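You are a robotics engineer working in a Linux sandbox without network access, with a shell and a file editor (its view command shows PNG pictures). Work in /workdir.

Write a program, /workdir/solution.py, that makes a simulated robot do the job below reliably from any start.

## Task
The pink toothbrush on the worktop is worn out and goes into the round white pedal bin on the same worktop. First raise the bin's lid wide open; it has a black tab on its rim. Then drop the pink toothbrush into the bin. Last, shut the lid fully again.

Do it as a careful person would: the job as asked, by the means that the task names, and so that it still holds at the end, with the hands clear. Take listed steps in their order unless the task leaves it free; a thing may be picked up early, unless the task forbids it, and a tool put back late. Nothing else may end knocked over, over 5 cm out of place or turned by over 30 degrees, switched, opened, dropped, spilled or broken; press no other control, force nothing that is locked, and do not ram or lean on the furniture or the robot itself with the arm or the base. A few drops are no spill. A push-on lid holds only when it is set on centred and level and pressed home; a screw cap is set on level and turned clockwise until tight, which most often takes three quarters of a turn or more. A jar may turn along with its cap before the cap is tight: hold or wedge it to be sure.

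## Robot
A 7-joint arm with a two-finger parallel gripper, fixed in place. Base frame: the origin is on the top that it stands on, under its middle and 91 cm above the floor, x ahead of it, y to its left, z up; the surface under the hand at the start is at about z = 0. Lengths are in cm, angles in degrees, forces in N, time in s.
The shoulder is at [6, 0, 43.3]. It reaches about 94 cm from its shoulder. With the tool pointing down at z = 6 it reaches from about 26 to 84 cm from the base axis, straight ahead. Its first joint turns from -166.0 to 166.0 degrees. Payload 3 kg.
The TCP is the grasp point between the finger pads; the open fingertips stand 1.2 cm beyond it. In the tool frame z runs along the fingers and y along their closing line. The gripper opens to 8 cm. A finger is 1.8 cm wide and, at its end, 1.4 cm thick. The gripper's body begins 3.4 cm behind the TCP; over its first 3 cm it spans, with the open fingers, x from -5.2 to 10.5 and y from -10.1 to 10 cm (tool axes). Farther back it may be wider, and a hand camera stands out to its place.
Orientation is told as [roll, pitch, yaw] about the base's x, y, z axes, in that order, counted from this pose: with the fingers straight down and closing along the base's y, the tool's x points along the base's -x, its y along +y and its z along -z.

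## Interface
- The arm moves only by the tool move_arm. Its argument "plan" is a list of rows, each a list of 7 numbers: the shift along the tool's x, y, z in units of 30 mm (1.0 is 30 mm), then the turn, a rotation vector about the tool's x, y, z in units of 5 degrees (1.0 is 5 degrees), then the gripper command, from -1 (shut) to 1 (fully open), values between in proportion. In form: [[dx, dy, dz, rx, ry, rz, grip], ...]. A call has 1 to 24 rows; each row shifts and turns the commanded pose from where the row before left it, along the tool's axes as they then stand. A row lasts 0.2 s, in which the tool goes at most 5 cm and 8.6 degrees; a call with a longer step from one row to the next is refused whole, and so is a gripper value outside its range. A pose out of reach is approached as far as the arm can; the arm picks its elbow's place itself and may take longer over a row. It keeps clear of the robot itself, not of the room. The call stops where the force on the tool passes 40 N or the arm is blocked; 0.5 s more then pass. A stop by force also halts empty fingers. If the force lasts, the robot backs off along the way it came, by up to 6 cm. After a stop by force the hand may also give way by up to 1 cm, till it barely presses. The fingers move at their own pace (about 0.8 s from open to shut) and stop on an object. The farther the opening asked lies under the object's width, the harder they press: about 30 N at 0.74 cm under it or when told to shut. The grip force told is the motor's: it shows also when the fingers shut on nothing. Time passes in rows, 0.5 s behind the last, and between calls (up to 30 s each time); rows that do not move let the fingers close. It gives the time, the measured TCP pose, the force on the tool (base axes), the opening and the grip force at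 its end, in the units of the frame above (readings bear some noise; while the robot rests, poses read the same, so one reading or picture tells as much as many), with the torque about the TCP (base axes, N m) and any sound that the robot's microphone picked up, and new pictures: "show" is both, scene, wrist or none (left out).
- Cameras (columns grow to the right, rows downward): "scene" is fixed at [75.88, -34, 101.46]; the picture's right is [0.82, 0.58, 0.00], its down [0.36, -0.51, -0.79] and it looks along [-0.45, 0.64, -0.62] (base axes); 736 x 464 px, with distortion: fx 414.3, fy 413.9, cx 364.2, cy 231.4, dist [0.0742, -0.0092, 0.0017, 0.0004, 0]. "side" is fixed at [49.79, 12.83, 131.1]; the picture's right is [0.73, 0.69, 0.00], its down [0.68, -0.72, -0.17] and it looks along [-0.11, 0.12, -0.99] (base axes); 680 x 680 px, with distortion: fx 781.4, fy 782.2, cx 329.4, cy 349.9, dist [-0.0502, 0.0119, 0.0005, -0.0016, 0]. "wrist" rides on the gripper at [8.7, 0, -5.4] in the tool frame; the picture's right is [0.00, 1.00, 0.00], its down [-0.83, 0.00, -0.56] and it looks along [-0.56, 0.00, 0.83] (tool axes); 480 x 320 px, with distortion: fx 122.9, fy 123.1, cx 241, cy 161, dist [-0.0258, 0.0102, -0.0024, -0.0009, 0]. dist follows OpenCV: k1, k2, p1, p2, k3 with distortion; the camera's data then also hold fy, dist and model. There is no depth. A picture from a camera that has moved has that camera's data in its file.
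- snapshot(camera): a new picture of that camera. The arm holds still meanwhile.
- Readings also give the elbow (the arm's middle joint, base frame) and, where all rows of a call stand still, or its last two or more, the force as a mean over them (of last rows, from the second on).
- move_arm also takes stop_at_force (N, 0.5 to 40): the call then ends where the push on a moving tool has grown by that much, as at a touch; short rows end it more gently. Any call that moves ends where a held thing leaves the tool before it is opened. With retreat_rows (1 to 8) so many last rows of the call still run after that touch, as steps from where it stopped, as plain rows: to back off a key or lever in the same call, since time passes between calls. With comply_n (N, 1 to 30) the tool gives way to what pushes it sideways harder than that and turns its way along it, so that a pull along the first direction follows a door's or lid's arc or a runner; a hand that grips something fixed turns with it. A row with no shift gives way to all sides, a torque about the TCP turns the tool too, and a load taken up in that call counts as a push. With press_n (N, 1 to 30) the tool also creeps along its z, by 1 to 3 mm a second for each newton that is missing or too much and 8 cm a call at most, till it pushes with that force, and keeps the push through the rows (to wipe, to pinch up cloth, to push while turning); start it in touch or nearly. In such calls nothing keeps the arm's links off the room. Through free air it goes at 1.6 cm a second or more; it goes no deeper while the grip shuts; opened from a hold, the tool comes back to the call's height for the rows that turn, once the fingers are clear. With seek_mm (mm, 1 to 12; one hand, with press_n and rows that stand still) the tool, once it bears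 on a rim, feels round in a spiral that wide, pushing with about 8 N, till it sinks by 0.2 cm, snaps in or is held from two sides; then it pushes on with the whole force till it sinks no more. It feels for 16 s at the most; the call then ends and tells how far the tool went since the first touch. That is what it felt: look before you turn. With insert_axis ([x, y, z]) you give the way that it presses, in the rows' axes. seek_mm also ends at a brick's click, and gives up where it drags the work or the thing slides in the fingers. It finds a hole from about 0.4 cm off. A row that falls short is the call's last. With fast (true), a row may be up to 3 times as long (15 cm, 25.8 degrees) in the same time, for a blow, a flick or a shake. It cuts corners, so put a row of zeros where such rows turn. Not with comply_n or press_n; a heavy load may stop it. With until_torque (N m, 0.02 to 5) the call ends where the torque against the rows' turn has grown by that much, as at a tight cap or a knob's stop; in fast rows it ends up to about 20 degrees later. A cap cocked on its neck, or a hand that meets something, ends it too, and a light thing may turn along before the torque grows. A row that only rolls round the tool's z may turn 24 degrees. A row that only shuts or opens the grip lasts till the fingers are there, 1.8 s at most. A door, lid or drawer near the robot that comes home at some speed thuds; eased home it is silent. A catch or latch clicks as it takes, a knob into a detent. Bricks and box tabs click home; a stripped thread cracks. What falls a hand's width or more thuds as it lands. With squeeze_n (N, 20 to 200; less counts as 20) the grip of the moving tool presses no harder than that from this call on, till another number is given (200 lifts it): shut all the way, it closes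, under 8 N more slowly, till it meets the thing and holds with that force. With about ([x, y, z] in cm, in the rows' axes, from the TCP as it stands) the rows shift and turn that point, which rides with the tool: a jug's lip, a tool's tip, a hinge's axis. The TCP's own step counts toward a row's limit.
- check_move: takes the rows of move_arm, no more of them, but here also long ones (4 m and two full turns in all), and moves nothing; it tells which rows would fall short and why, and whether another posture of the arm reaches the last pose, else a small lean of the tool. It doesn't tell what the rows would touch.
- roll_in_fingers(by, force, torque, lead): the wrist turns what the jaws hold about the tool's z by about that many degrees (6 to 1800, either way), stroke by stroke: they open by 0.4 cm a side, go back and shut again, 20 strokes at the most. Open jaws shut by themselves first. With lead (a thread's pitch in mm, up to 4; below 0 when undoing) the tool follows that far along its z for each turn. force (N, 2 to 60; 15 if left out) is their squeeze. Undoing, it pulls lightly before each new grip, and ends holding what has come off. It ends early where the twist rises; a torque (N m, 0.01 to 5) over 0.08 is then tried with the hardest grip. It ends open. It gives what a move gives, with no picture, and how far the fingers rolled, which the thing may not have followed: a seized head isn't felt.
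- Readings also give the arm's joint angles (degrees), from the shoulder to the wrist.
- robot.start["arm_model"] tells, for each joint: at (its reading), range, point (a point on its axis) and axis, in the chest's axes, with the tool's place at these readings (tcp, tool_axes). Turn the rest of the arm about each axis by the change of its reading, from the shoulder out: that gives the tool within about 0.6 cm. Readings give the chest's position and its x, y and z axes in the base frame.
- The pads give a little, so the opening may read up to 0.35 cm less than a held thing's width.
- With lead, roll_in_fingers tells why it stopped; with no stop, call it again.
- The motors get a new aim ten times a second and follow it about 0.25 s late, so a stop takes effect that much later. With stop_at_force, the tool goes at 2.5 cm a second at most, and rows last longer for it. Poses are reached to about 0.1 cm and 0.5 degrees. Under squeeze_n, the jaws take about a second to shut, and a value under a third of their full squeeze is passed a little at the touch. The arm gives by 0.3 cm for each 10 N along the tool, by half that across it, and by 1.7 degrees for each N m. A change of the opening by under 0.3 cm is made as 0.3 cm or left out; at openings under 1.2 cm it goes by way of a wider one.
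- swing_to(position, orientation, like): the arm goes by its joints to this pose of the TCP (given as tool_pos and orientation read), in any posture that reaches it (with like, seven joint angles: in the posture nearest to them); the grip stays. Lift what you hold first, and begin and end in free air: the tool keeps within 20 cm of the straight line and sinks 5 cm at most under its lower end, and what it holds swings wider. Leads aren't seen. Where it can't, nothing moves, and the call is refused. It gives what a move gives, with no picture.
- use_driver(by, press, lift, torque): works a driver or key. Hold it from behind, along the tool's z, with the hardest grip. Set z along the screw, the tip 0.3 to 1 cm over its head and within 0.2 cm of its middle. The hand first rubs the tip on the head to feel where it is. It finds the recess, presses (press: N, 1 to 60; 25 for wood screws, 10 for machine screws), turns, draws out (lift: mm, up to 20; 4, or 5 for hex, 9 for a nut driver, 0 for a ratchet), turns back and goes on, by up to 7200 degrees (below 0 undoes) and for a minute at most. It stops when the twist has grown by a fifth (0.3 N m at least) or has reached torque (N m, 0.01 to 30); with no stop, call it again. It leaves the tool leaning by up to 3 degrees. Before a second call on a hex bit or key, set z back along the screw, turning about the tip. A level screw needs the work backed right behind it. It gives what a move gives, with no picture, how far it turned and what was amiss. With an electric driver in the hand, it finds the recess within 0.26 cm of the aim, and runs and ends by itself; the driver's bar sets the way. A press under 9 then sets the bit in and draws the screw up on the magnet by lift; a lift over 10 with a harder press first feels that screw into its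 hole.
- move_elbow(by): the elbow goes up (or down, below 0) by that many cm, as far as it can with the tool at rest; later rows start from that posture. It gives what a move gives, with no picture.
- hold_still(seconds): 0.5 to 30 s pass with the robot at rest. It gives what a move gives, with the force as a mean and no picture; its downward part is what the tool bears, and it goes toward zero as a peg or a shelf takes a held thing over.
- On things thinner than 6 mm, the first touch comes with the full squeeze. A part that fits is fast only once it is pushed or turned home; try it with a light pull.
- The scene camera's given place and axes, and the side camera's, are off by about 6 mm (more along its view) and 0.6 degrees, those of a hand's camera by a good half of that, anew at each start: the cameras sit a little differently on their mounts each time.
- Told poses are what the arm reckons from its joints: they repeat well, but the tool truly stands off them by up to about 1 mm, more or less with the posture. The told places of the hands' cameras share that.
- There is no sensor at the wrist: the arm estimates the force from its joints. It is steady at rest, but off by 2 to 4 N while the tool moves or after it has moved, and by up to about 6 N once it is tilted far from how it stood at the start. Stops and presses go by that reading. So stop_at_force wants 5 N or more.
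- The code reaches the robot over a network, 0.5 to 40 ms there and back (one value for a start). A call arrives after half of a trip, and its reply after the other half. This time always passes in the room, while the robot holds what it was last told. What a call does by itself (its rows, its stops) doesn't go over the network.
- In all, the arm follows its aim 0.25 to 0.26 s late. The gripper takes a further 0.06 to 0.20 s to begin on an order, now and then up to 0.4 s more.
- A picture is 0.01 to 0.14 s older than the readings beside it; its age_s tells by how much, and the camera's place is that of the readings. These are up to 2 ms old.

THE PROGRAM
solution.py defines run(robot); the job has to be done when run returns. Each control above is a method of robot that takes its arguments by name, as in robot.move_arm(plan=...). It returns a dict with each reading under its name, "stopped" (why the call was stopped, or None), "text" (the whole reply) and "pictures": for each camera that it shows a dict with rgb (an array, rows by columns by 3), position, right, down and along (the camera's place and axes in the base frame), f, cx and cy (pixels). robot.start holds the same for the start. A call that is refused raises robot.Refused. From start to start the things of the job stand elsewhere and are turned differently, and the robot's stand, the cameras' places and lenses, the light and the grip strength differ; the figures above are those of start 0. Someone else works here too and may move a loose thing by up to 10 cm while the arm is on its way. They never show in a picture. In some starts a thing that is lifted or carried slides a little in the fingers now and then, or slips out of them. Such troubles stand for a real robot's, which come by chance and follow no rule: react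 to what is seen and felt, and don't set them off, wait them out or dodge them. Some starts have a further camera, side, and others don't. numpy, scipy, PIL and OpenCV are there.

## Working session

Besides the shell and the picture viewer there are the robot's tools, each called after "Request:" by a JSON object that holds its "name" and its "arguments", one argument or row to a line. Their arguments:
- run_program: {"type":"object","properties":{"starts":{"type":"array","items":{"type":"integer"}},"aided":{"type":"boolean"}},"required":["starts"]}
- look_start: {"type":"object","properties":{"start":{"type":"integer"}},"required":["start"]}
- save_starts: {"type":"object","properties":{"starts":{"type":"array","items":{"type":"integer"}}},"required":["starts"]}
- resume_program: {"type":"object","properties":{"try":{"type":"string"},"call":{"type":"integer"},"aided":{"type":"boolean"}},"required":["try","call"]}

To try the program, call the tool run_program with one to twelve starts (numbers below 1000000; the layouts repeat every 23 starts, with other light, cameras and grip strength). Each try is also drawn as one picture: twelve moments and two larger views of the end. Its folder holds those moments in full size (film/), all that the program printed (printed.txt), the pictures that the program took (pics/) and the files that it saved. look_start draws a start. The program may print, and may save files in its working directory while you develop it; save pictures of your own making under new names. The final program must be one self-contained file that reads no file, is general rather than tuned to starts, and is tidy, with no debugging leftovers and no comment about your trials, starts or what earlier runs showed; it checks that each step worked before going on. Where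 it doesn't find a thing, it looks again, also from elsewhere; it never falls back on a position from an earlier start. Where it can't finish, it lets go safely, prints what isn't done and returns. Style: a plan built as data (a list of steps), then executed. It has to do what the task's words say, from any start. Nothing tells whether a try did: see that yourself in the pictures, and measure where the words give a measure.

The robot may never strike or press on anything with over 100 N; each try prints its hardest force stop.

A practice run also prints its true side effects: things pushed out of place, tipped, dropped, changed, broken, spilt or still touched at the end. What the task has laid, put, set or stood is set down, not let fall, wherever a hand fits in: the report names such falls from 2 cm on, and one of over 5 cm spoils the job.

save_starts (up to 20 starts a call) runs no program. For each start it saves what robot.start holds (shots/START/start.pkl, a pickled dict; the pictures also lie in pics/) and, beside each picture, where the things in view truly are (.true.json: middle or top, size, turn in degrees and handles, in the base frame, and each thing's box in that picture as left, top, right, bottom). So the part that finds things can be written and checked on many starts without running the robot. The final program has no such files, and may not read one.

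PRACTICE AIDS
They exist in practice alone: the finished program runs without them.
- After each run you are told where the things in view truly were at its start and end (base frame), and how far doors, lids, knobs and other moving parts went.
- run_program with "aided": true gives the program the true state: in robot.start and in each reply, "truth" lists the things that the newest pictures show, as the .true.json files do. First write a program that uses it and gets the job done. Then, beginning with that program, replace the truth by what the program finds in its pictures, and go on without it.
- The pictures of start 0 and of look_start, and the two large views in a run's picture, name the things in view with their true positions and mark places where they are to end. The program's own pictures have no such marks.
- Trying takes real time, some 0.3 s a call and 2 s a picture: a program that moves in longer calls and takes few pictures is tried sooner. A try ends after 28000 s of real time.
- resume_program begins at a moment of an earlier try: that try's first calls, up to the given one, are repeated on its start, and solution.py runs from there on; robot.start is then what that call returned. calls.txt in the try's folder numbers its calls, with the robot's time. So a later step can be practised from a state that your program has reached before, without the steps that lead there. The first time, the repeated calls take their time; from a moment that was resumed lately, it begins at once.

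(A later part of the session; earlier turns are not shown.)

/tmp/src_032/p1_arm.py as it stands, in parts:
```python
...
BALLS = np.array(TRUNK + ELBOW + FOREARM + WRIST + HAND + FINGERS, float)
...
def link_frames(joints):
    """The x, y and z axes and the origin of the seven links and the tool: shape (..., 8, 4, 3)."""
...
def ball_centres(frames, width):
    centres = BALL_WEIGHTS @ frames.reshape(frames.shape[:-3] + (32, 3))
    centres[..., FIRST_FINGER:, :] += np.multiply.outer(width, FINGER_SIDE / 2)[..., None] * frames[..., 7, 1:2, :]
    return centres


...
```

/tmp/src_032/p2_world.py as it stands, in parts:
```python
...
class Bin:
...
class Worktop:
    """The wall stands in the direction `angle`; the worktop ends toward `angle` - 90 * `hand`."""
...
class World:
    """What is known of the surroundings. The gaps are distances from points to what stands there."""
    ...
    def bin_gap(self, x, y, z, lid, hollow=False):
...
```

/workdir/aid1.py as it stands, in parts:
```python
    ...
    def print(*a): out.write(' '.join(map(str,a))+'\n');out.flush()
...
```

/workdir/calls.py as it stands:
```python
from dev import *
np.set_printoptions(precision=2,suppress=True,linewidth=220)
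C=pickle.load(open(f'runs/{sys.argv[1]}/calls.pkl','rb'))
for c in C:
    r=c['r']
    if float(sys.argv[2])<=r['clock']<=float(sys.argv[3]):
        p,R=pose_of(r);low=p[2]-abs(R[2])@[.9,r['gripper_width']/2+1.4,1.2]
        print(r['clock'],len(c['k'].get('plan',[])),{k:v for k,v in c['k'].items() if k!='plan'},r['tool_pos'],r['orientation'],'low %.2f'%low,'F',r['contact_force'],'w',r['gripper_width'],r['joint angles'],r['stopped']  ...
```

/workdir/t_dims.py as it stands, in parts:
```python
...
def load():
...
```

```bash
cd /workdir; for s in 323 329 321 328; do echo == $s; grep -v "sight\|  #" runs/033_start$s/out.txt | cut -c1-330; done; cat shotsview.py
```

```text
== 323
   5 find_bin (57.9 -16.2 107.9 0.0)
   8 top 110 [ 45.    1.  -17.5  64.6]
   9 plan looking way 1.00 slack 0.99 cost 0.01 [-13. -29. -26. 125. -14.  92. -26.] []
  21 find_bin (57.9 -16.6 109.1 0.0)
  66 top 175 [ 45.    1.  -17.8  65. ]
  66 clutter [[36.0, 11.0, 19.0], [44.0, -35.0, 4.0], [33.0, -26.0, 4.0]] {'scene': array([-0.7, -0.6,  1.3]), 'wrist': array([-0.5,  0.3, -0.2]), 'side': array([-0.1, -0.6,  0.4])}
  67 final 91.0
  81 plan opening way 1.00 slack 0.85 cost 0.35 [  5. -18.   8. 161. -99.  47.  32.] [ -8.  25. -18.  -6.  13.   5.  12.]
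  90 track 1 (58.5 -16.8 108.1 0.0) like 0.79 3
  92   refit slack 0.82 cost 0.36
 123 track 4 (58.0 -16.7 108.2 91.5) like 0.62 1
 148 plan binning way 0.86 slack 0.48 cost 0.83 [-64.  23.  34. 163.  40.  13.  25.] [-11.  -7. -42.   1. -38. -13. -22.  -9.  -8.  -4.   1.  38.  18. -33. -18.]
 162   refit slack 0.48 cost 0.88
 166   refit slack 0.48 cost 0.93
 178 track 10 (57.8 -16.2 111.3 93.1) like 0.66 2
 183 plan looking way 1.00 slack 0.97 cost 0.04 [-35.   6.  14.  95.   5.  86.  39.] []
 192 track 11 (57.8 -16.3 111.0 93.1) like 0.80 3
 192 inbin False
 192 PRINT drop the toothbrush into the bin: the toothbrush is not to be seen in the bin
 195 track 12 (57.8 -16.3 110.0 92.4) like 0.81 3
 201 plan looking way 1.00 slack 0.99 cost 0.02 [-38. -21. -13. 121.   2.  93.  -2.] []
 211 plan looking way 1.00 slack 0.99 cost 0.02 [-52.   3. -30. 123.  10.  94. -37.] []
 221 plan looking way 1.00 slack 0.99 cost 0.01 [-13. -25.   8. 125.  -1.  91. -25.] []
 229 plan looking way 1.00 slack 0.98 cost 0.02 [-35.   8. -13.  87.   1.  95. -80.] []
 249 plan closing way 1.00 slack 0.75 cost 0.83 [ -1.  -1. -24.  90.  -2.  68. -10.] [35. 66. 56.  6.  7.  7.  5. 21. 64.  9.]
 257 track 28 (58.0 -16.4 109.4 91.6) like 0.85 3
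 259   refit slack 0.73 cost 0.84
 287 track 31 (58.2 -16.6 106.9 0.2) like 0.62 1
 289 plan looking way 1.00 slack 0.99 cost 0.01 [ -6. -31. -26. 126. -16.  91. -28.] []
 301 PRINT Done: the toothbrush is in the bin and the lid is shut.
 301 clock 224.3
== 329
  10 find_bin (17.8 -47.5 203.5 0.0)
  20 top 142 [ -0.2   1.  -21.8  65. ]
  22 plan looking way 1.00 slack 0.99 cost 0.03 [-77. -30. -17. 128. -13.  90. -45.] []
  42 find_bin (16.8 -46.1 202.6 0.0)
  83 top 217 [  0.5   1.  -22.5  64.9]
  84 clutter [[-6.0, -48.0, 4.0], [29.0, -17.0, 19.0], [-8.0, -34.0, 4.0]] {'scene': array([-1.4,  1.3,  0.6]), 'wrist': array([-0.1,  0.2, -0.1]), 'side': array([-0.1,  0.2,  0.2])}
  84 final 91.0
  96 plan opening way 1.00 slack 1.00 cost 0.11 [-104.   31.  -19.  109.   67.  110.  -20.] [ 33. -29.  43.   2.  -1.  -3.  -0.]
 105 track 1 (17.3 -46.2 202.5 0.0) like 0.84 3
 106   refit slack 1.00 cost 0.10
 139 track 4 (16.9 -46.0 203.1 90.7) like 0.82 1
 208 plan binning way 0.12 slack 0.14 cost 3.21 [  22.  -28. -135.  168.   16.    6. -134.] [ 11. -49. -12. -36. -24. -22. -35.  -6.   4.  -4.   2.  26.   3. -17. -18.]
 217   TRAVEL OFF
 280 plan binning way 0.19 slack 0.18 cost 3.08 [  24.  -28. -135.  167.   20.    6.   43.] [ 11. -48. -11. -32. -24. -17. -30.  -6.   8.  -4.   3.  33.  46.  -4.   6.]
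 307   refit slack 0.33 cost 2.13
 311 PRINT drop the toothbrush into the bin: the toothbrush lies otherwise than it did
 312 track 10 (16.9 -46.2 203.4 91.1) like 0.67 2
 329 plan binning way 0.44 slack 0.33 cost 3.03 [  20.  -36. -139.  165.  -12.   -6.  -92.] [ 12. -50.   4. -27. -42. -30. -61. -24.  -6.  -7.  -4.  27. -23.  -7.  -7.]
 345   TRAVEL OFF
 356 plan binning way 0.58 slack 0.33 cost 3.09 [  20.  -36. -140.  165.  -13.   -6.  -91.] [ 12. -50.   4. -26. -40. -30. -69. -16.   6. -10.   0.  29.  66.   6.  10.]
 368   refit slack 0.00 cost 3.71
 369   refit slack -0.00 cost 4.84
 381 track 16 (17.0 -46.2 202.7 91.5) like 0.62 3
 384 plan looking way 1.00 slack 0.97 cost 0.02 [-23. -26. -39. 124. -26.  77. -83.] []
 389 track 17 (17.0 -46.3 202.5 91.3) like 0.87 3
 389 inbin True
 392 plan closing way 1.00 slack 0.94 cost 0.41 [-12. -26. -40. 103. -11.  86.  -8.] [-12.  69. -21.  -1.   8.   6.  -5.  -2.  56.  10.]
 398 track 18 (17.0 -46.2 203.0 94.0) like 0.82 3
 398   refit slack 0.89 cost 0.44
 412 track 21 (17.0 -46.5 202.8 0.1) like 0.65 1
 412 plan looking way 1.00 slack 0.91 cost 0.04 [-37. -35. -48. 120. -21.  99.  -7.] []
 416 PRINT Done: the toothbrush is in the bin and the lid is shut.
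 416 clock 279.3
== 321
  26 find_bin (36.7 -48.8 324.1 0.0)
  37 top 82 [359.2   1.  -10.8  65.4]
  40 plan looking way 1.00 slack 0.99 cost 0.02 [-62. -30. -15. 128. -12.  89. -36.] []
  56 find_bin (34.7 -51.5 199.7 0.0)
  95 top 146 [  0.    1.  -12.5  65. ]
  96 clutter [[7.0, -56.0, 4.0], [38.0, -17.0, 19.0], [5.0, -42.0, 4.0]] {'scene': array([-2. , -2.9,  0.3]), 'wrist': array([ 0.2,  0.6, -0.1]), 'side': array([-0.6,  0.6,  0. ])}
  96 final 85.68214140184978
 108 plan opening way 1.00 slack 1.00 cost 0.08 [-86.  28. -17. 114.  81.  97. -15.] [ 41. -22.  30.   2.  -1.  -0.  -0.]
 117 track 1 (35.2 -51.5 198.6 0.0) like 0.84 3
 119   refit slack 1.00 cost 0.08
 153 track 4 (32.8 -51.1 193.6 87.9) like 0.93 1
 179 plan binning way 0.97 slack 0.50 cost 1.16 [-71.  19.  15. 162. -63.  26.   6.] [-22. -16. -45. -21. -38. -22. -23.   1.  -5. -11.  -1.  39.  -6.  25. -33.]
 190   refit slack 0.50 cost 1.08
 192 PRINT drop the toothbrush into the bin: the toothbrush lies otherwise than it did
 194 track 10 (33.4 -51.4 195.7 87.3) like 0.79 2
 279 plan_task RAISED there is no room for the hand 80s 96.9 [20.89, -20.03, 9.8] [0.2, 22.6, 1.2] 3.61 [-1.2, -0.3, -0.1]
 290 plan raking way 1.00 slack 0.58 cost 0.37 [-83.  23.   0. 160.  -3.  34.   3.] [22. 36. -0.]
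 300   refit slack 0.56 cost 0.39
 307 call RAISED a move was stopped (stopped in row 18: the force on the tool changed by as much as was asked; the commanded pose now lies on the row's line, as far along as the tool got) 3s 139.6 [9.52, -25.45, 2.07] [-3.2, 36.7, -83.8] 3.58 [-0.5, -0.5, 10.5]
 309 PRINT drop the toothbrush into the bin: a move was stopped (stopped in row 18: the force on the tool changed by as much as was asked; the commanded pose now lies on the row's line, as far along as the tool got)
 318 track 17 (32.8 -51.2 193.1 88.0) like 0.00 1
 328 plan binning way 0.94 slack 0.60 cost 0.45 [-45.  20. -25. 162. -35.  12. -23.] [ -7.   7. -19.   4. -15.  -1. -10.   8.   4.  -2.   1.  40.  -2.  22. -31.]
 337   refit slack 0.60 cost 0.45
 340   refit slack 0.60 cost 0.50
 354 track 23 (32.9 -50.9 191.8 88.1) like 0.71 2
 357 plan looking way 1.00 slack 0.91 cost 0.02 [-33.  -3. -23. 108. -10.  72. -83.] []
 362 track 24 (33.1 -51.4 193.1 88.3) like 0.89 3
 362 inbin True
 365 plan closing way 1.00 slack 0.71 cost 0.82 [-54. -10.  -4. 106.  28.  55. -50.] [-70.  58. -44. -19.  -1. -19. -24.  -3.  57.   5.]
 372 track 25 (32.9 -51.0 192.1 88.0) like 0.86 3
 373   refit slack 0.71 cost 0.79
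 388 track 28 (33.1 -51.2 193.9 0.0) like 0.69 1
 389 plan looking way 1.00 slack 0.99 cost 0.03 [-67. -19. -15. 119.  -5.  91. -22.] []
 395 PRINT Done: the toothbrush is in the bin and the lid is shut.
 395 clock 247.2
== 328
   6 find_bin (41.7 20.1 181.8 0.0)
   9 top 177 [ 90.5   1.  -27.2  59.8]
   9 plan looking way 1.00 slack 0.98 cost 0.02 [-17. -37.  -5. 134.  -1.  98. -20.] []
  21 find_bin (41.8 19.7 181.3 0.0)
  64 top 238 [ 90.8   1.  -27.8  59.7]
  65 clutter [[12.0, 25.0, 19.0], [42.0, -11.0, 4.0], [29.0, -13.0, 4.0]] {'scene': array([-0.9, -0.8, -0. ]), 'wrist': array([-0. ,  0.1, -0.1]), 'side': array([ 0.3, -0.1,  0.8])}
  65 final 91.0
 105 plan opening way 0.46 slack 0.10 cost 3.96 [ 46. -39.  28. 165. 155. -25. -63.] [-40.  12. -35.   7.  14.   7. -26.]
 120 track 1 (41.8 19.8 181.6 0.0) like 0.67 3
 121   refit slack 0.09 cost 3.95
 154 track 4 (42.2 19.6 182.7 89.2) like 0.80 1
 232 plan binning way 0.94 slack -0.02 cost 3.04 [  29.  -53. -117.  158.  -82.   68. -158.] [ 12.  22.   1.  46.  -3.  17.   0.   2. -10.  -3.  -5.  27. -20.  22. -15.]
 249   refit slack 0.11 cost 1.97
 252   refit slack 0.06 cost 2.08
 264 track 10 (42.3 19.5 183.7 88.7) like 0.52 2
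 270 plan looking way 1.00 slack 0.96 cost 0.06 [  61.  -55.  -12.  155.  -30.   68. -113.] []
 280 track 11 (42.4 19.6 183.2 88.6) like 0.75 3
 280 inbin True
 301 plan closing way 0.76 slack -0.10 cost 6.55 [  46.  -29.  -38.  127. -140.  -22. -147.] [ 18. -12.  28.  12.  18.   7.  25.  20.  73.   1.]
 318 track 12 (42.4 19.4 184.1 88.7) like 0.81 3
 318   refit slack -0.18 cost 6.78
 323 call RAISED a move was stopped (stopped in row 8: the force on the tool changed by as much as was asked; the commanded pose now lies on the row's line, as far along as the tool got) 3s 191.4 [54.66, 17.17, 58.35] [66.8, 6.7, -55.7] 7.39 [0.2, -0.9, 0.2]
 324 PRINT shut the lid: a move was stopped (stopped in row 8: the force on the tool changed by as much as was asked; the commanded pose now lies on the row's line, as far along as the tool got)
 326 plan looking way 0.98 slack 0.98 cost 0.03 [ 15. -59.  -7. 146. -15.  96. -61.] []
 344 track 15 (42.1 19.6 182.3 90.1) like 0.73 1
 357 plan closing way 1.00 slack -0.15 cost 6.90 [129. -53. -57.  89. -50. 110.  -9.] [22. 30. -1. 11. 17. -3. 16. -7. 73. 16.]
 375 track 16 (42.3 19.3 182.9 89.6) like 0.85 2
 376   refit slack -0.12 cost 6.68
 385 call RAISED a move was stopped (stopped in row 18: the force on the tool changed by as much as was asked; the commanded pose now lies on the row's line, as far along as the tool got) 2s 276.3 [30.86, 18.3, 36.55] [-40.2, 1.1, 67.0] 7.34 [-3.1, 0.7, 2.3]
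 390 track 19 (42.1 19.5 183.0 0.5) like 0.77 1
 391 plan looking way 0.76 slack 0.99 cost 0.04 [ 45. -57. -34. 136. -24. 106.  -1.] []
 397 PRINT Done: the toothbrush is in the bin and the lid is shut.
 397 clock 294.9
from dev import *
S=pickle.load(open(f'runs/{sys.argv[1]}/shots.pkl','rb'));ims=[]
for k in map(int,sys.argv[2:]):
    s=S[k];im=s['reading']['pictures'][s['cam']]['rgb'][:,:,::-1].copy()
    im=cv2.resize(im,(720,480),interpolation=cv2.INTER_CUBIC);cv2.putText(im,str(k),(5,20),0,.7,(0,0,255),2);ims.append(im)
if len(ims)%2: ims.append(ims[0]*0)
cv2.imwrite('/tmp/v.png',np.vstack([np.hstack(ims[i:i+2]) for i in range(0,len(ims),2)]))
```

```bash
cd /workdir; python - <<'E'
from dev import *
S=pickle.load(open('runs/033_start323/shots.pkl','rb'));ims=[]
for k in (10,11,12):
    s=S[k];im=s['reading']['pictures'][s['cam']]['rgb'][:,:,::-1].astype(np.float32)
    im=(255*(im/255)**.6).astype(np.uint8)
    ims.append(cv2.resize(im[20:260,120:360],(640,640),interpolation=cv2.INTER_CUBIC))
cv2.imwrite('/tmp/v.png',np.hstack(ims[:2]))
E
grep -n "  #" runs/033_start323/out.txt | cut -c1-200
```

```text
9:  70      #9 [] [-0.8, 2.0, 0.6] w 0.0 [31.68, -28.43, 55.32] t 25.6
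17: 127      #31 [] [-0.8, 4.3, -4.2] w 3.6 [59.18, -21.26, 61.39] t 63.4
23: 168      #54 [] [1.5, -1.5, -1.0] w 1.41 [32.07, -6.38, 1.56] t 96.8
25: 180      #60 ['heard: thud, thud'] [2.1, -0.6, -0.3] w 3.6 [56.78, -20.86, 39.89] t 111.8
53: 259      #125 [] [-1.2, 2.7, -0.6] w 6.39 [62.18, -27.3, 68.02] t 186.6
```

View /tmp/v.png

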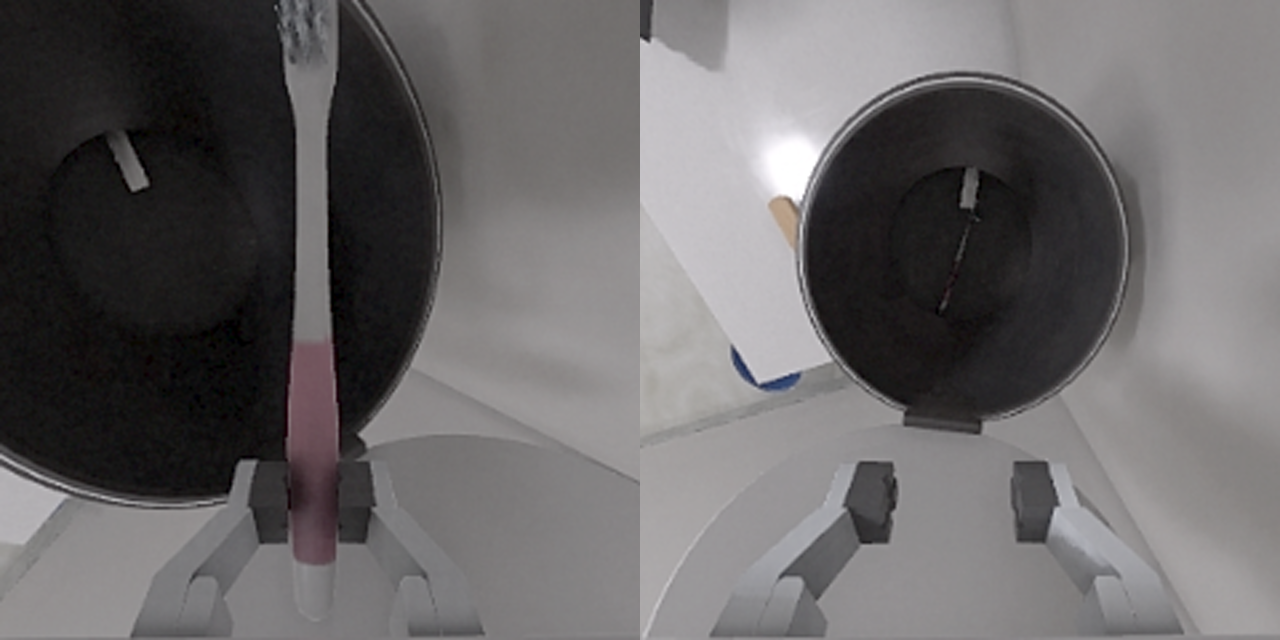

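```bash
cd /workdir; grep -n "track 1[678]\|  #" runs/033_start329/out.txt | cut -c1-200; python calls.py 033_start329 215 262 | cut -c1-250; cat t_near.py
```

```text
9:  86      #9 [] [1.6, 0.8, 0.9] w 0.0 [-1.28, -37.04, 55.35] t 25.9
17: 145      #31 [] [0.5, 1.2, 2.6] w 3.61 [20.97, -44.63, 61.65] t 62.0
29: 317      #72 [] [1.5, 1.6, 1.0] w 3.61 [4.1, -26.2, 9.83] t 143.7
37: 372      #101 [] [0.2, 5.4, 3.0] w 1.51 [7.92, -32.51, 1.66] t 202.9
38: 381 track 16 (17.0 -46.2 202.7 91.5) like 0.62 3
39: 383      #107 ['heard: thud'] [1.0, 0.6, 0.0] w 3.64 [17.58, -44.48, 39.56] t 218.7
41: 389 track 17 (17.0 -46.3 202.5 91.3) like 0.87 3
44: 398 track 18 (17.0 -46.2 203.0 94.0) like 0.82 3
46: 399      #128 [] [1.7, 2.1, -0.3] w 5.94 [28.12, -42.05, 68.32] t 247.7
216.0 17 {} [17.76, -44.38, 42.41] [-2.0, -11.7, 46.5] low 40.98 F [0.6, 0.0, 1.1] w 1.34 [-11.5, -27.1, -62.1, 132.0, -13.6, 65.7, -110.2] 
217.8 3 {} [17.59, -44.48, 39.57] [-1.5, -11.8, 46.4] low 38.16 F [1.1, 0.6, 0.0] w 1.34 [-9.5, -24.8, -65.7, 134.1, -13.0, 61.9, -111.7] 
218.7 1 {} [17.58, -44.48, 39.56] [-1.5, -11.7, 46.4] low 38.12 F [1.0, 0.6, 0.0] w 3.64 [-9.5, -24.8, -65.7, 134.1, -13.0, 61.9, -111.7] 
220.2 0 {'seconds': 1.0} [17.58, -44.48, 39.56] [-1.5, -11.7, 46.4] low 38.12 F [1.1, 0.6, 0.0] w 3.64 [-9.5, -24.8, -65.7, 134.1, -13.0, 61.9, -111.7] 
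221.1 2 {} [17.6, -44.47, 42.54] [-1.9, -12.0, 46.1] low 41.08 F [3.1, 0.7, 1.3] w 3.64 [-11.5, -27.1, -62.3, 131.7, -13.3, 66.0, -110.2] 
222.9 4 {} [16.53, -45.31, 44.75] [-2.6, -10.2, 42.7] low 43.27 F [2.2, 0.0, -0.5] w 3.64 [-14.2, -27.9, -59.7, 129.9, -14.6, 67.5, -106.9] 
224.2 4 {} [15.32, -45.86, 47.19] [-3.6, -7.6, 38.4] low 45.68 F [1.5, 1.1, -0.2] w 3.64 [-17.9, -29.3, -56.0, 128.7, -16.8, 68.6, -102.4] 
225.5 4 {} [14.98, -46.13, 49.02] [-4.0, -5.0, 36.1] low 47.53 F [1.1, -0.4, -0.8] w 3.64 [-19.9, -29.6, -53.1, 127.5, -18.6, 69.6, -99.2] 
226.8 4 {} [14.96, -46.08, 50.75] [-3.6, -2.0, 33.2] low 49.32 F [1.5, 0.9, -0.5] w 3.64 [-21.6, -29.4, -49.8, 126.1, -20.4, 71.7, -95.1] 
228.1 4 {} [15.97, -45.66, 52.05] [-2.5, 1.7, 31.8] low 50.68 F [2.7, 1.7, 1.0] w 3.64 [-22.5, -28.5, -46.2, 125.0, -22.4, 73.9, -91.3] 
229.4 4 {} [18.05, -44.82, 52.79] [-1.6, 5.7, 30.9] low 51.42 F [0.4, 0.4, 1.6] w 3.64 [-22.6, -27.2, -42.2, 124.5, -24.3, 75.7, -86.8] 
230.6 3 {} [19.53, -44.28, 53.29] [-0.8, 9.2, 30.5] low 51.92 F [0.1, 0.5, 1.0] w 3.64 [-22.5, -25.9, -39.4, 123.8, -25.9, 77.3, -83.7] 
235.2 4 {} [14.74, -49.07, 52.05] [0.0, 8.5, 13.2] low 50.73 F [1.1, 1.1, -1.7] w 3.64 [-25.2, -17.0, -46.1, 117.7, -21.2, 76.3, -77.7] 
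236.6 4 {} [9.0, -53.23, 51.03] [-0.8, 9.8, -4.5] low 49.65 F [1.1, 0.0, 0.7] w 3.64 [-28.5, -7.5, -52.3, 111.9, -16.3, 74.9, -71.4] 
237.9 4 {} [2.41, -56.79, 50.51] [-3.4, 11.7, -21.8] low 48.97 F [0.7, 1.4, -0.6] w 3.64 [-33.4, 3.5, -57.7, 105.6, -9.6, 73.7, -66.9] 
239.2 4 {} [1.51, -57.01, 51.68] [-9.0, 16.7, -34.1] low 49.80 F [-0.8, 1.0, -0.7] w 3.64 [-32.2, 4.7, -58.2, 103.6, -15.3, 76.0, -53.6] 
240.5 4 {} [0.67, -57.27, 52.94] [-16.3, 19.8, -47.5] low 50.70 F [0.3, -0.7, -1.9] w 3.64 [-31.2, 7.3, -59.2, 101.0, -19.4, 78.8, -41.3] 
241.8 4 {} [-0.19, -57.57, 54.43] [-25.9, 19.5, -61.9] low 51.79 F [-0.5, 0.8, -1.3] w 3.64 [-29.7, 9.5, -60.7, 98.8, -23.9, 81.0, -28.1] 
243.2 4 {} [11.35, -54.79, 58.57] [-17.1, 7.9, -54.4] low 56.37 F [0.5, 1.4, -1.6] w 3.64 [-21.7, -4.4, -53.9, 100.0, -22.5, 84.2, -19.7] 
244.5 4 {} [21.06, -49.46, 63.28] [-6.7, -2.5, -48.8] low 61.67 F [0.4, -0.5, -1.4] w 3.64 [-17.7, -15.5, -45.5, 101.2, -16.9, 85.8, -12.9] 
245.8 4 {} [28.16, -42.0, 68.35] [4.5, -10.6, -43.2] low 66.76 F [1.8, 1.9, -0.2] w 3.64 [-14.3, -24.7, -38.4, 102.8, -9.1, 86.9, -8.8] 
247.7 1 {} [28.12, -42.05, 68.32] [4.6, -10.6, -43.2] low 66.63 F [1.7, 2.1, -0.3] w 5.94 [-14.3, -24.6, -38.5, 102.8, -9.0, 87.0, -8.9] 
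251.6 9 {'stop_at_force': 15} [30.01, -41.6, 61.46] [1.8, -12.0, -37.9] low 59.97 F [0.6, 1.5, 0.7] w 5.94 [-13.4, -27.9, -38.3, 116.0, -13.1, 75.2, -10.2] 
255.1 15 {} [15.31, -47.57, 56.59] [39.1, -17.3, -55.4] low 52.80 F [0.9, 1.0, 2.4] w 5.94 [-8.4, -38.2, -68.1, 115.5, 7.3, 78.1, -24.3] 
258.6 15 {} [4.72, -50.52, 41.52] [73.4, -10.7, -75.7] low 36.89 F [2.1, 1.1, 1.5] w 5.96 [0.5, -55.4, -98.6, 116.3, 16.3, 77.4, -29.8] 
260.4 6 {'stop_at_force': 15} [4.35, -50.79, 38.72] [76.1, -9.6, -78.3] low 34.09 F [0.9, 1.1, 1.9] w 5.96 [1.5, -57.9, -101.9, 116.9, 16.7, 75.3, -30.8] 
from dev import *
np.set_printoptions(precision=2,suppress=True,linewidth=200)
C=pickle.load(open(f'runs/{sys.argv[1]}/calls.pkl','rb'));S=pickle.load(open(f'runs/{sys.argv[1]}/shots.pkl','rb'))
c=min(C,key=lambda c:abs(c['r']['clock']-float(sys.argv[2])));r=c['r']
w=World(Worktop(*c['world'][0]),Bin(*c['world'][1]),[Thing(*x) for x in S[-1]['world'][2]])
cen=ball_centres(link_frames(np.array(r['joint angles'])),r['gripper_width'])
g=w.low_gap(*cen.T.copy())-BALLS[:,4]
for k in np.argsort(g[FIRST_ELBOW:])[:5]+FIRST_ELBOW: print(k,BALLS[k],cen[k],'%.2f'%g[k])
print(r['torque'],r['contact_force'])
```

```bash
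cd /workdir; cat > t_gap.py <<'E'
from dev import *
np.set_printoptions(precision=1,suppress=True,linewidth=200)
C=pickle.load(open(f'runs/{sys.argv[1]}/calls.pkl','rb'))
prev=None
for c in C:
    r=c['r'];q=np.array(r['joint angles'])
    if float(sys.argv[2])<=r['clock']<=float(sys.argv[3]) and prev is not None:
        w=World(Worktop(*c['world'][0]),Bin(*c['world'][1]))
        cen=ball_centres(link_frames(np.linspace(prev,q,6)),np.full(6,r['gripper_width']))
        g=w.bin_gap(*np.moveaxis(cen,-1,0).copy(),w.bin.lid)-BALLS[:,4]
        i,k=np.unravel_index(g.argmin(),g.shape);print(r['clock'],'lid %.1f'%w.bin.lid,'ball',k,BALLS[k],cen[i,k],'gap %.2f'%g.min(),r['contact_force'])
    prev=q
E
python t_gap.py 033_start329 205 256; python shotsview.py 033_start329 16 17 18 19
```

```text
206.8 lid 91.1 ball 29 [ 7.   0.  -8.  -5.5  2.2] [  3.1 -39.4   6.4] gap 0.72 [1.7, 1.7, 0.6]
212.1 lid 91.1 ball 44 [ 7.  -3.8  0.  -6.   1.8] [ -3.6 -43.5  32.9] gap 6.36 [0.9, -0.8, 0.2]
216.0 lid 91.1 ball 21 [4.  0.  8.  0.  5.5] [ 17.5 -35.6  64.7] gap 4.98 [0.6, 0.0, 1.1]
217.8 lid 91.5 ball 51 [7.  0.  0.7 0.3 0.9] [ 16.6 -43.5  39.2] gap 3.63 [1.1, 0.6, 0.0]
218.7 lid 91.5 ball 51 [7.  0.  0.7 0.3 0.9] [ 15.8 -42.7  39.2] gap 3.60 [1.0, 0.6, 0.0]
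220.2 lid 91.5 ball 51 [7.  0.  0.7 0.3 0.9] [ 15.8 -42.7  39.2] gap 3.60 [1.1, 0.6, 0.0]
221.1 lid 91.5 ball 51 [7.  0.  0.7 0.3 0.9] [ 15.8 -42.7  39.2] gap 3.60 [3.1, 0.7, 1.3]
222.9 lid 91.5 ball 21 [4.  0.  8.  0.  5.5] [ 17.3 -35.8  64.8] gap 5.45 [2.2, 0.0, -0.5]
224.2 lid 91.5 ball 21 [4.  0.  8.  0.  5.5] [ 16.5 -35.8  66.7] gap 6.80 [1.5, 1.1, -0.2]
225.5 lid 91.5 ball 21 [4.  0.  8.  0.  5.5] [ 15.7 -35.2  68.5] gap 8.52 [1.1, -0.4, -0.8]
226.8 lid 91.5 ball 21 [4.  0.  8.  0.  5.5] [ 15.8 -34.6  69.9] gap 9.21 [1.5, 0.9, -0.5]
228.1 lid 91.5 ball 44 [ 7.  -3.8  0.  -6.   1.8] [ 19.2 -43.4  57.9] gap 8.07 [2.7, 1.7, 1.0]
229.4 lid 91.5 ball 45 [ 7.  -3.8  0.  -8.   1.8] [ 21.9 -42.3  60.4] gap 5.23 [0.4, 0.4, 1.6]
230.6 lid 91.5 ball 45 [ 7.  -3.8  0.  -8.   1.8] [ 23.8 -41.6  60.6] gap 3.16 [0.1, 0.5, 1.0]
235.2 lid 91.3 ball 45 [ 7.  -3.8  0.  -8.   1.8] [ 23.8 -41.6  60.6] gap 3.03 [1.1, 1.1, -1.7]
236.6 lid 91.3 ball 21 [4.  0.  8.  0.  5.5] [ 21.1 -37.   71.6] gap 6.33 [1.1, 0.0, 0.7]
237.9 lid 91.3 ball 21 [4.  0.  8.  0.  5.5] [ 18.1 -42.7  70.4] gap 8.18 [0.7, 1.4, -0.6]
239.2 lid 91.3 ball 19 [ 4.   0.   9.  -5.5  3.7] [ 16.4 -42.9  70.4] gap 11.27 [-0.8, 1.0, -0.7]
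240.5 lid 91.3 ball 19 [ 4.   0.   9.  -5.5  3.7] [ 17.3 -43.5  69.9] gap 10.46 [0.3, -0.7, -1.9]
241.8 lid 91.3 ball 19 [ 4.   0.   9.  -5.5  3.7] [ 18.1 -43.9  69.5] gap 9.75 [-0.5, 0.8, -1.3]
243.2 lid 91.3 ball 21 [4.  0.  8.  0.  5.5] [ 20.8 -45.6  72.9] gap 8.98 [0.5, 1.4, -1.6]
244.5 lid 91.3 ball 42 [ 7.   0.   9.  -4.6  1.4] [ 26.6 -44.5  65.4] gap 3.56 [0.4, -0.5, -1.4]
245.8 lid 91.3 ball 51 [7.  0.  0.7 0.3 0.9] [ 27.4 -43.5  65.9] gap 3.81 [1.8, 1.9, -0.2]
247.7 lid 94.0 ball 51 [7.  0.  0.7 0.3 0.9] [ 30.6 -39.4  68.3] gap 5.68 [1.7, 2.1, -0.3]
251.6 lid 94.0 ball 51 [7.  0.  0.7 0.3 0.9] [ 32.3 -38.7  61.3] gap 0.96 [0.6, 1.5, 0.7]
255.1 lid 94.0 ball 51 [7.  0.  0.7 0.3 0.9] [ 29.3 -40.2  61.1] gap -0.35 [0.9, 1.0, 2.4]
```

View /tmp/v.png

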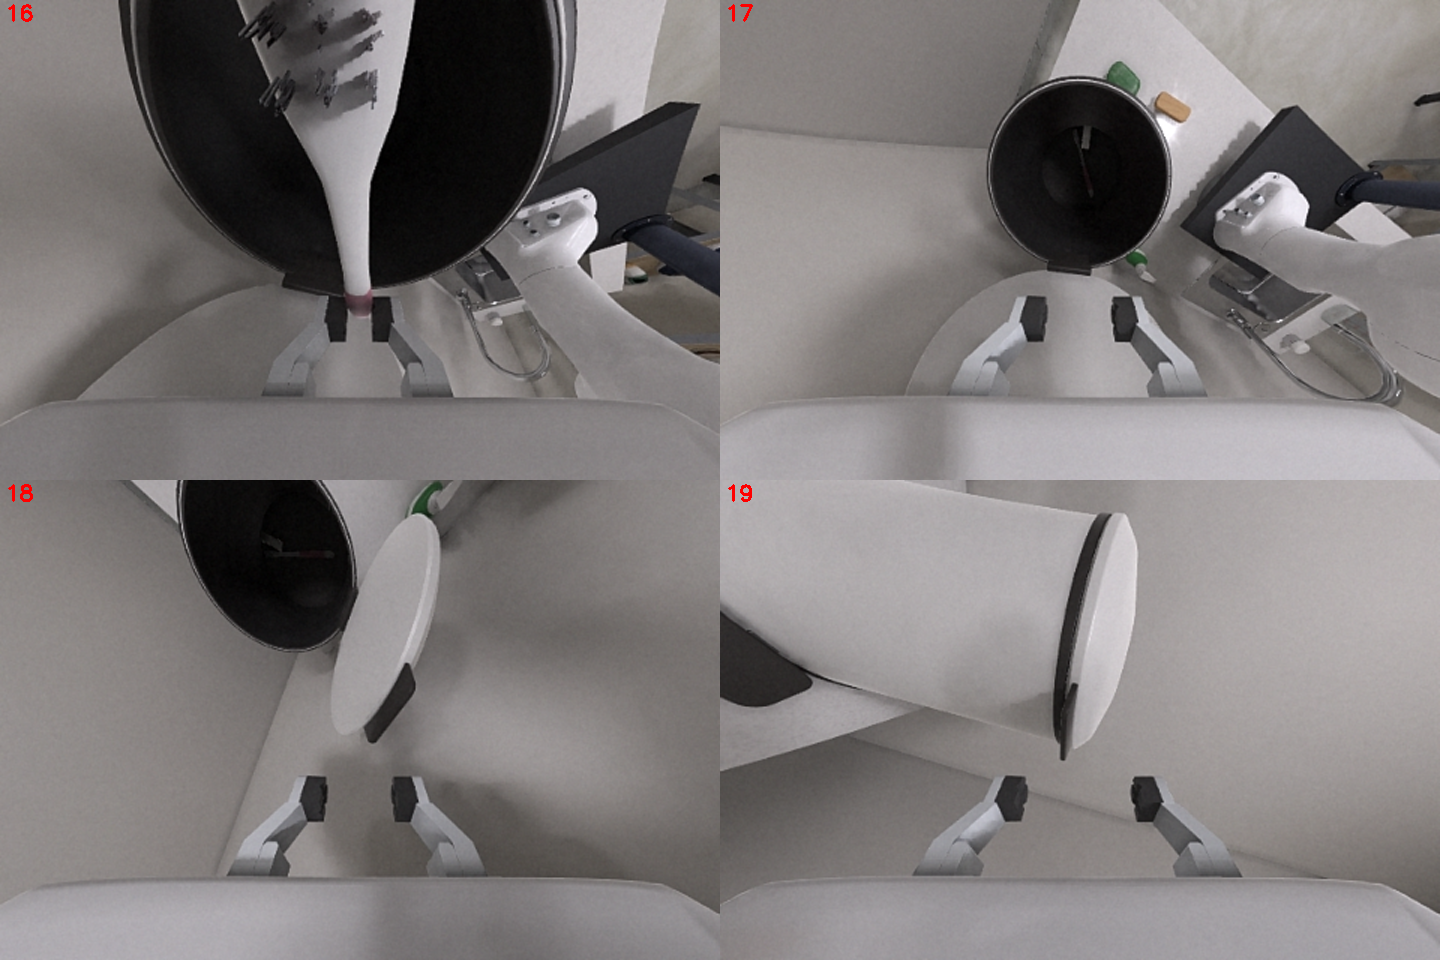

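Request:
{"name": "run_program", "arguments": {
  "starts": [326,327,330,331,332,333,334,335,336,337,338,340]
}}

```text
start 326: the program ran to its end; ended at 170 s after 93 calls; force stops 0; side effects: none; picture: runs/034_start326/film.png
truly, at the start (base frame, cm): pedal bin lid middle [47.3, -17.5, 36.3], turned to -0.0 degrees (shut 0.0, open 94.0); toothbrush middle [4.7, -26.0, 0.8], turned 73.0 degrees; pedal bin middle [47.4, -17.4, 17.3], turned -46.0 degrees
truly, at the end (base frame, cm): pedal bin lid middle [47.4, -17.6, 36.3], turned to -0.0 degrees (shut 0.0, open 94.0); pedal bin middle [47.4, -17.5, 17.3], turned -46.0 degrees
truly, parts that move: pedal bin lid turns from 0 (shut) to 94 (open) degrees: -0 at the start, -0 to 90.5 on the way, -0 at the end; pedal turns from 0 (shut) to 6 (open) degrees: -0 at the start, -0 to -0 on the way, -0 at the end; soap dispenser pump slides from 0 (shut) to 13 (open) mm: -0 at the start, -0 to -0 on the way, -0 at the end; top sink unit drawer slides from 0 (shut) to 475 (open) mm: 0 at the start, 0 to 0 on the way, 0 at the end; second sink unit drawer slides from 0 (shut) to 475 (open) mm: 0 at the start, 0 to 0 on the way, 0 at the end
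Done: the toothbrush is in the bin and the lid is shut.

start 327: the program ran to its end; ended at 183 s after 102 calls; force stops 1, the hardest at 40 N; side effects: none; picture: runs/034_start327/film.png
truly, at the start (base frame, cm): pedal bin lid middle [39.4, -18.9, 36.3], turned to -0.0 degrees (shut 0.0, open 94.0); toothbrush middle [1.6, -26.4, 0.8], turned 29.0 degrees; pedal bin middle [39.3, -18.8, 17.3], turned 67.0 degrees
truly, at the end (base frame, cm): pedal bin lid middle [39.4, -18.9, 36.3], turned to -0.0 degrees (shut 0.0, open 94.0); pedal bin middle [39.3, -18.8, 17.3], turned 67.0 degrees
truly, parts that move: pedal bin lid turns from 0 (shut) to 94 (open) degrees: -0 at the start, -0 to 90.7 on the way, -0 at the end; pedal turns from 0 (shut) to 6 (open) degrees: -0 at the start, -0 to -0 on the way, -0 at the end; soap dispenser pump slides from 0 (shut) to 13 (open) mm: -0 at the start, -0 to -0 on the way, -0 at the end; top sink unit drawer slides from 0 (shut) to 475 (open) mm: 0 at the start, 0 to 0 on the way, 0 at the end; second sink unit drawer slides from 0 (shut) to 475 (open) mm: 0 at the start, 0 to 0 on the way, 0 at the end
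Done: the toothbrush is in the bin and the lid is shut.

start 330: the program ran to its end; ended at 175 s after 96 calls; force stops 0; side effects: none; picture: runs/034_start330/film.png
truly, at the start (base frame, cm): pedal bin lid middle [36.8, -47.7, 36.3], turned to -0.0 degrees (shut 0.0, open 94.0); toothbrush middle [10.3, -18.4, 0.8], turned 98.0 degrees; pedal bin middle [36.8, -47.6, 17.3], turned -25.0 degrees
truly, at the end (base frame, cm): pedal bin lid middle [33.8, -47.3, 36.3], turned to -0.0 degrees (shut 0.0, open 94.0); pedal bin middle [33.9, -47.2, 17.3], turned -22.0 degrees
truly, parts that move: pedal bin lid turns from 0 (shut) to 94 (open) degrees: -0 at the start, -0 to 85.8 on the way, -0 at the end; pedal turns from 0 (shut) to 6 (open) degrees: -0 at the start, -0 to -0 on the way, -0 at the end; top sink unit drawer slides from 0 (shut) to 475 (open) mm: 0 at the start, 0 to 0 on the way, 0 at the end; soap dispenser pump slides from 0 (shut) to 13 (open) mm: -0 at the start, -0 to -0 on the way, -0 at the end
Done: the toothbrush is in the bin and the lid is shut.

start 331: the program ran to its end; ended at 168 s after 93 calls; force stops 0; side effects: none; picture: runs/034_start331/film.png
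truly, at the start (base frame, cm): pedal bin lid middle [58.5, -16.7, 36.3], turned to -0.0 degrees (shut 0.0, open 94.0); toothbrush middle [20.9, -35.7, 0.8], turned -82.0 degrees; pedal bin middle [58.6, -16.6, 17.3], turned -61.0 degrees
truly, at the end (base frame, cm): pedal bin lid middle [57.6, -17.9, 36.3], turned to -0.0 degrees (shut 0.0, open 94.0); pedal bin middle [57.7, -17.9, 17.3], turned -58.0 degrees
truly, parts that move: pedal bin lid turns from 0 (shut) to 94 (open) degrees: -0 at the start, -0 to 88.9 on the way, -0 at the end; pedal turns from 0 (shut) to 6 (open) degrees: -0 at the start, -0 to -0 on the way, -0 at the end; top sink unit drawer slides from 0 (shut) to 475 (open) mm: 0 at the start, 0 to 0 on the way, 0 at the end; soap dispenser pump slides from 0 (shut) to 13 (open) mm: -0 at the start, -0 to -0 on the way, -0 at the end; second sink unit drawer slides from 0 (shut) to 475 (open) mm: 0 at the start, 0 to 0 on the way, 0 at the end
Done: the toothbrush is in the bin and the lid is shut.

start 332: the program ran to its end; ended at 180 s after 94 calls; force stops 0; side effects: none; picture: runs/034_start332/film.png
truly, at the start (base frame, cm): pedal bin lid middle [32.3, 37.9, 36.3], turned to -0.0 degrees (shut 0.0, open 94.0); toothbrush middle [24.6, -8.6, 0.8], turned -151.0 degrees; pedal bin middle [32.3, 37.8, 17.3], turned -156.0 degrees
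truly, at the end (base frame, cm): pedal bin lid middle [32.3, 37.7, 36.3], turned to -0.0 degrees (shut 0.0, open 94.0); pedal bin middle [32.4, 37.6, 17.3], turned -156.0 degrees
truly, parts that move: pedal bin lid turns from 0 (shut) to 94 (open) degrees: -0 at the start, -0 to 89.5 on the way, -0 at the end; pedal turns from 0 (shut) to 6 (open) degrees: -0 at the start, -0 to -0 on the way, -0 at the end; top sink unit drawer slides from 0 (shut) to 475 (open) mm: 0 at the start, 0 to 0 on the way, 0 at the end; second sink unit drawer slides from 0 (shut) to 475 (open) mm: 0 at the start, 0 to 0 on the way, 0 at the end; soap dispenser pump slides from 0 (shut) to 13 (open) mm: -0 at the start, -0 to -0 on the way, -0 at the end
Done: the toothbrush is in the bin and the lid is shut.

start 333: the program ran to its end; ended at 179 s after 88 calls; force stops 0; side effects: none; picture: runs/034_start333/film.png
truly, at the start (base frame, cm): pedal bin lid middle [47.0, -24.9, 36.3], turned to -0.0 degrees (shut 0.0, open 94.0); toothbrush middle [7.6, -32.8, 0.8], turned 141.0 degrees; pedal bin middle [47.0, -25.0, 17.3], turned -154.0 degrees
truly, at the end (base frame, cm): pedal bin lid middle [47.0, -24.9, 36.3], turned to -0.0 degrees (shut 0.0, open 94.0); pedal bin middle [47.0, -25.0, 17.3], turned -154.0 degrees
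truly, parts that move: pedal bin lid turns from 0 (shut) to 94 (open) degrees: -0 at the start, -0 to 90.2 on the way, -0 at the end; soap dispenser pump slides from 0 (shut) to 13 (open) mm: -0 at the start, -0 to -0 on the way, -0 at the end; pedal turns from 0 (shut) to 6 (open) degrees: -0 at the start, -0 to -0 on the way, -0 at the end; top sink unit drawer slides from 0 (shut) to 475 (open) mm: 0 at the start, 0 to 0 on the way, 0 at the end; second sink unit drawer slides from 0 (shut) to 475 (open) mm: 0 at the start, 0 to 0 on the way, 0 at the end
Done: the toothbrush is in the bin and the lid is shut.

start 334: the program ran to its end; ended at 173 s after 95 calls; force stops 0; side effects: none; picture: runs/034_start334/film.png
truly, at the start (base frame, cm): pedal bin lid middle [47.5, -8.3, 36.3], turned to -0.0 degrees (shut 0.0, open 94.0); toothbrush middle [27.2, -33.2, 0.8], turned 128.0 degrees; pedal bin middle [47.6, -8.3, 17.3], turned -103.0 degrees
truly, at the end (base frame, cm): pedal bin lid middle [47.5, -8.3, 36.3], turned to -0.0 degrees (shut 0.0, open 94.0); pedal bin middle [47.6, -8.3, 17.3], turned -102.0 degrees
truly, parts that move: pedal bin lid turns from 0 (shut) to 94 (open) degrees: -0 at the start, -0 to 86.4 on the way, -0 at the end; pedal turns from 0 (shut) to 6 (open) degrees: -0 at the start, -0 to -0 on the way, -0 at the end; soap dispenser pump slides from 0 (shut) to 13 (open) mm: -0 at the start, -0 to -0 on the way, -0 at the end; top sink unit drawer slides from 0 (shut) to 475 (open) mm: 0 at the start, 0 to 0 on the way, 0 at the end; second sink unit drawer slides from 0 (shut) to 475 (open) mm: 0 at the start, 0 to 0 on the way, 0 at the end
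Done: the toothbrush is in the bin and the lid is shut.

start 335: the program ran to its end; ended at 203 s after 106 calls; force stops 0; side effects: none; picture: runs/034_start335/film.png
truly, at the start (base frame, cm): pedal bin lid middle [46.2, -20.6, 36.3], turned to -0.0 degrees (shut 0.0, open 94.0); toothbrush middle [2.4, -28.7, 0.8], turned -123.0 degrees; pedal bin middle [46.2, -20.7, 17.3], turned -178.0 degrees
truly, at the end (base frame, cm): pedal bin lid middle [46.2, -20.7, 36.3], turned to -0.0 degrees (shut 0.0, open 94.0); pedal bin middle [46.2, -20.8, 17.3], turned -178.0 degrees
truly, parts that move: pedal bin lid turns from 0 (shut) to 94 (open) degrees: -0 at the start, -0 to 90 on the way, -0 at the end; soap dispenser pump slides from 0 (shut) to 13 (open) mm: -0 at the start, -0 to -0 on the way, -0 at the end; pedal turns from 0 (shut) to 6 (open) degrees: -0 at the start, -0 to -0 on the way, -0 at the end; top sink unit drawer slides from 0 (shut) to 475 (open) mm: 0 at the start, 0 to 0 on the way, 0 at the end; second sink unit drawer slides from 0 (shut) to 475 (open) mm: 0 at the start, 0 to 0 on the way, 0 at the end
Done: the toothbrush is in the bin and the lid is shut.

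start 336: the program ran to its end; ended at 217 s after 110 calls; force stops 0; side effects: none; picture: runs/034_start336/film.png
truly, at the start (base frame, cm): pedal bin lid middle [49.4, -19.8, 36.3], turned to -0.0 degrees (shut 0.0, open 94.0); toothbrush middle [10.5, -28.7, 0.8], turned -6.0 degrees; pedal bin middle [49.4, -19.9, 17.3], turned -147.0 degrees
truly, at the end (base frame, cm): pedal bin lid middle [49.4, -19.9, 36.3], turned to -0.0 degrees (shut 0.0, open 94.0); pedal bin middle [49.5, -20.0, 17.3], turned -147.0 degrees
truly, parts that move: pedal bin lid turns from 0 (shut) to 94 (open) degrees: -0 at the start, -0 to 90.6 on the way, -0 at the end; soap dispenser pump slides from 0 (shut) to 13 (open) mm: -0 at the start, -0 to -0 on the way, -0 at the end; pedal turns from 0 (shut) to 6 (open) degrees: -0 at the start, -0 to -0 on the way, -0 at the end
Done: the toothbrush is in the bin and the lid is shut.

start 337: the program ran to its end; ended at 173 s after 97 calls; force stops 0; side effects: none; picture: runs/034_start337/film.png
truly, at the start (base frame, cm): pedal bin lid middle [38.5, -34.9, 36.3], turned to -0.0 degrees (shut 0.0, open 94.0); toothbrush middle [2.3, -23.3, 0.8], turned -72.0 degrees; pedal bin middle [38.5, -35.0, 17.3], turned -142.0 degrees
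truly, at the end (base frame, cm): pedal bin lid middle [38.5, -34.9, 36.3], turned to -0.0 degrees (shut 0.0, open 94.0); pedal bin middle [38.5, -35.0, 17.3], turned -142.0 degrees
truly, parts that move: pedal bin lid turns from 0 (shut) to 94 (open) degrees: -0 at the start, -0 to 90.6 on the way, -0 at the end; pedal turns from 0 (shut) to 6 (open) degrees: -0 at the start, -0 to -0 on the way, -0 at the end; soap dispenser pump slides from 0 (shut) to 13 (open) mm: -0 at the start, -0 to -0 on the way, -0 at the end; second sink unit drawer slides from 0 (shut) to 475 (open) mm: 0 at the start, 0 to 0 on the way, 0 at the end
Done: the toothbrush is in the bin and the lid is shut.

start 338: the program ran to its end; ended at 167 s after 91 calls; force stops 0; side effects: none; picture: runs/034_start338/film.png
truly, at the start (base frame, cm): pedal bin lid middle [41.3, -25.6, 36.3], turned to -0.0 degrees (shut 0.0, open 94.0); toothbrush middle [-0.8, -22.6, 0.8], turned 156.0 degrees; pedal bin middle [41.4, -25.5, 17.3], turned -44.0 degrees
truly, at the end (base frame, cm): pedal bin lid middle [41.2, -25.5, 36.3], turned to -0.0 degrees (shut 0.0, open 94.0); pedal bin middle [41.3, -25.5, 17.3], turned -44.0 degrees
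truly, parts that move: pedal bin lid turns from 0 (shut) to 94 (open) degrees: -0 at the start, -0 to 89.7 on the way, -0 at the end; pedal turns from 0 (shut) to 6 (open) degrees: -0 at the start, -0 to -0 on the way, -0 at the end; soap dispenser pump slides from 0 (shut) to 13 (open) mm: -0 at the start, -0 to -0 on the way, -0 at the end; top sink unit drawer slides from 0 (shut) to 475 (open) mm: 0 at the start, 0 to 0 on the way, 0 at the end; second sink unit drawer slides from 0 (shut) to 475 (open) mm: 0 at the start, 0 to 0 on the way, 0 at the end
Done: the toothbrush is in the bin and the lid is shut.

start 340: the program ran to its end; ended at 166 s after 90 calls; force stops 0; side effects: none; picture: runs/034_start340/film.png
truly, at the start (base frame, cm): pedal bin lid middle [38.1, -17.0, 36.3], turned to -0.0 degrees (shut 0.0, open 94.0); toothbrush middle [19.2, -46.2, 0.8], turned 159.0 degrees; pedal bin middle [38.2, -17.0, 17.3], turned -47.0 degrees
truly, at the end (base frame, cm): pedal bin lid middle [38.1, -17.1, 36.3], turned to -0.0 degrees (shut 0.0, open 94.0); pedal bin middle [38.2, -17.0, 17.3], turned -47.0 degrees
truly, parts that move: pedal bin lid turns from 0 (shut) to 94 (open) degrees: -0 at the start, -0 to 90.2 on the way, -0 at the end; pedal turns from 0 (shut) to 6 (open) degrees: -0 at the start, -0 to -0 on the way, -0 at the end; soap dispenser pump slides from 0 (shut) to 13 (open) mm: -0 at the start, -0 to -0 on the way, -0 at the end; top sink unit drawer slides from 0 (shut) to 475 (open) mm: 0 at the start, 0 to 0 on the way, 0 at the end; second sink unit drawer slides from 0 (shut) to 475 (open) mm: 0 at the start, 0 to 0 on the way, 0 at the end
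Done: the toothbrush is in the bin and the lid is shut.
```

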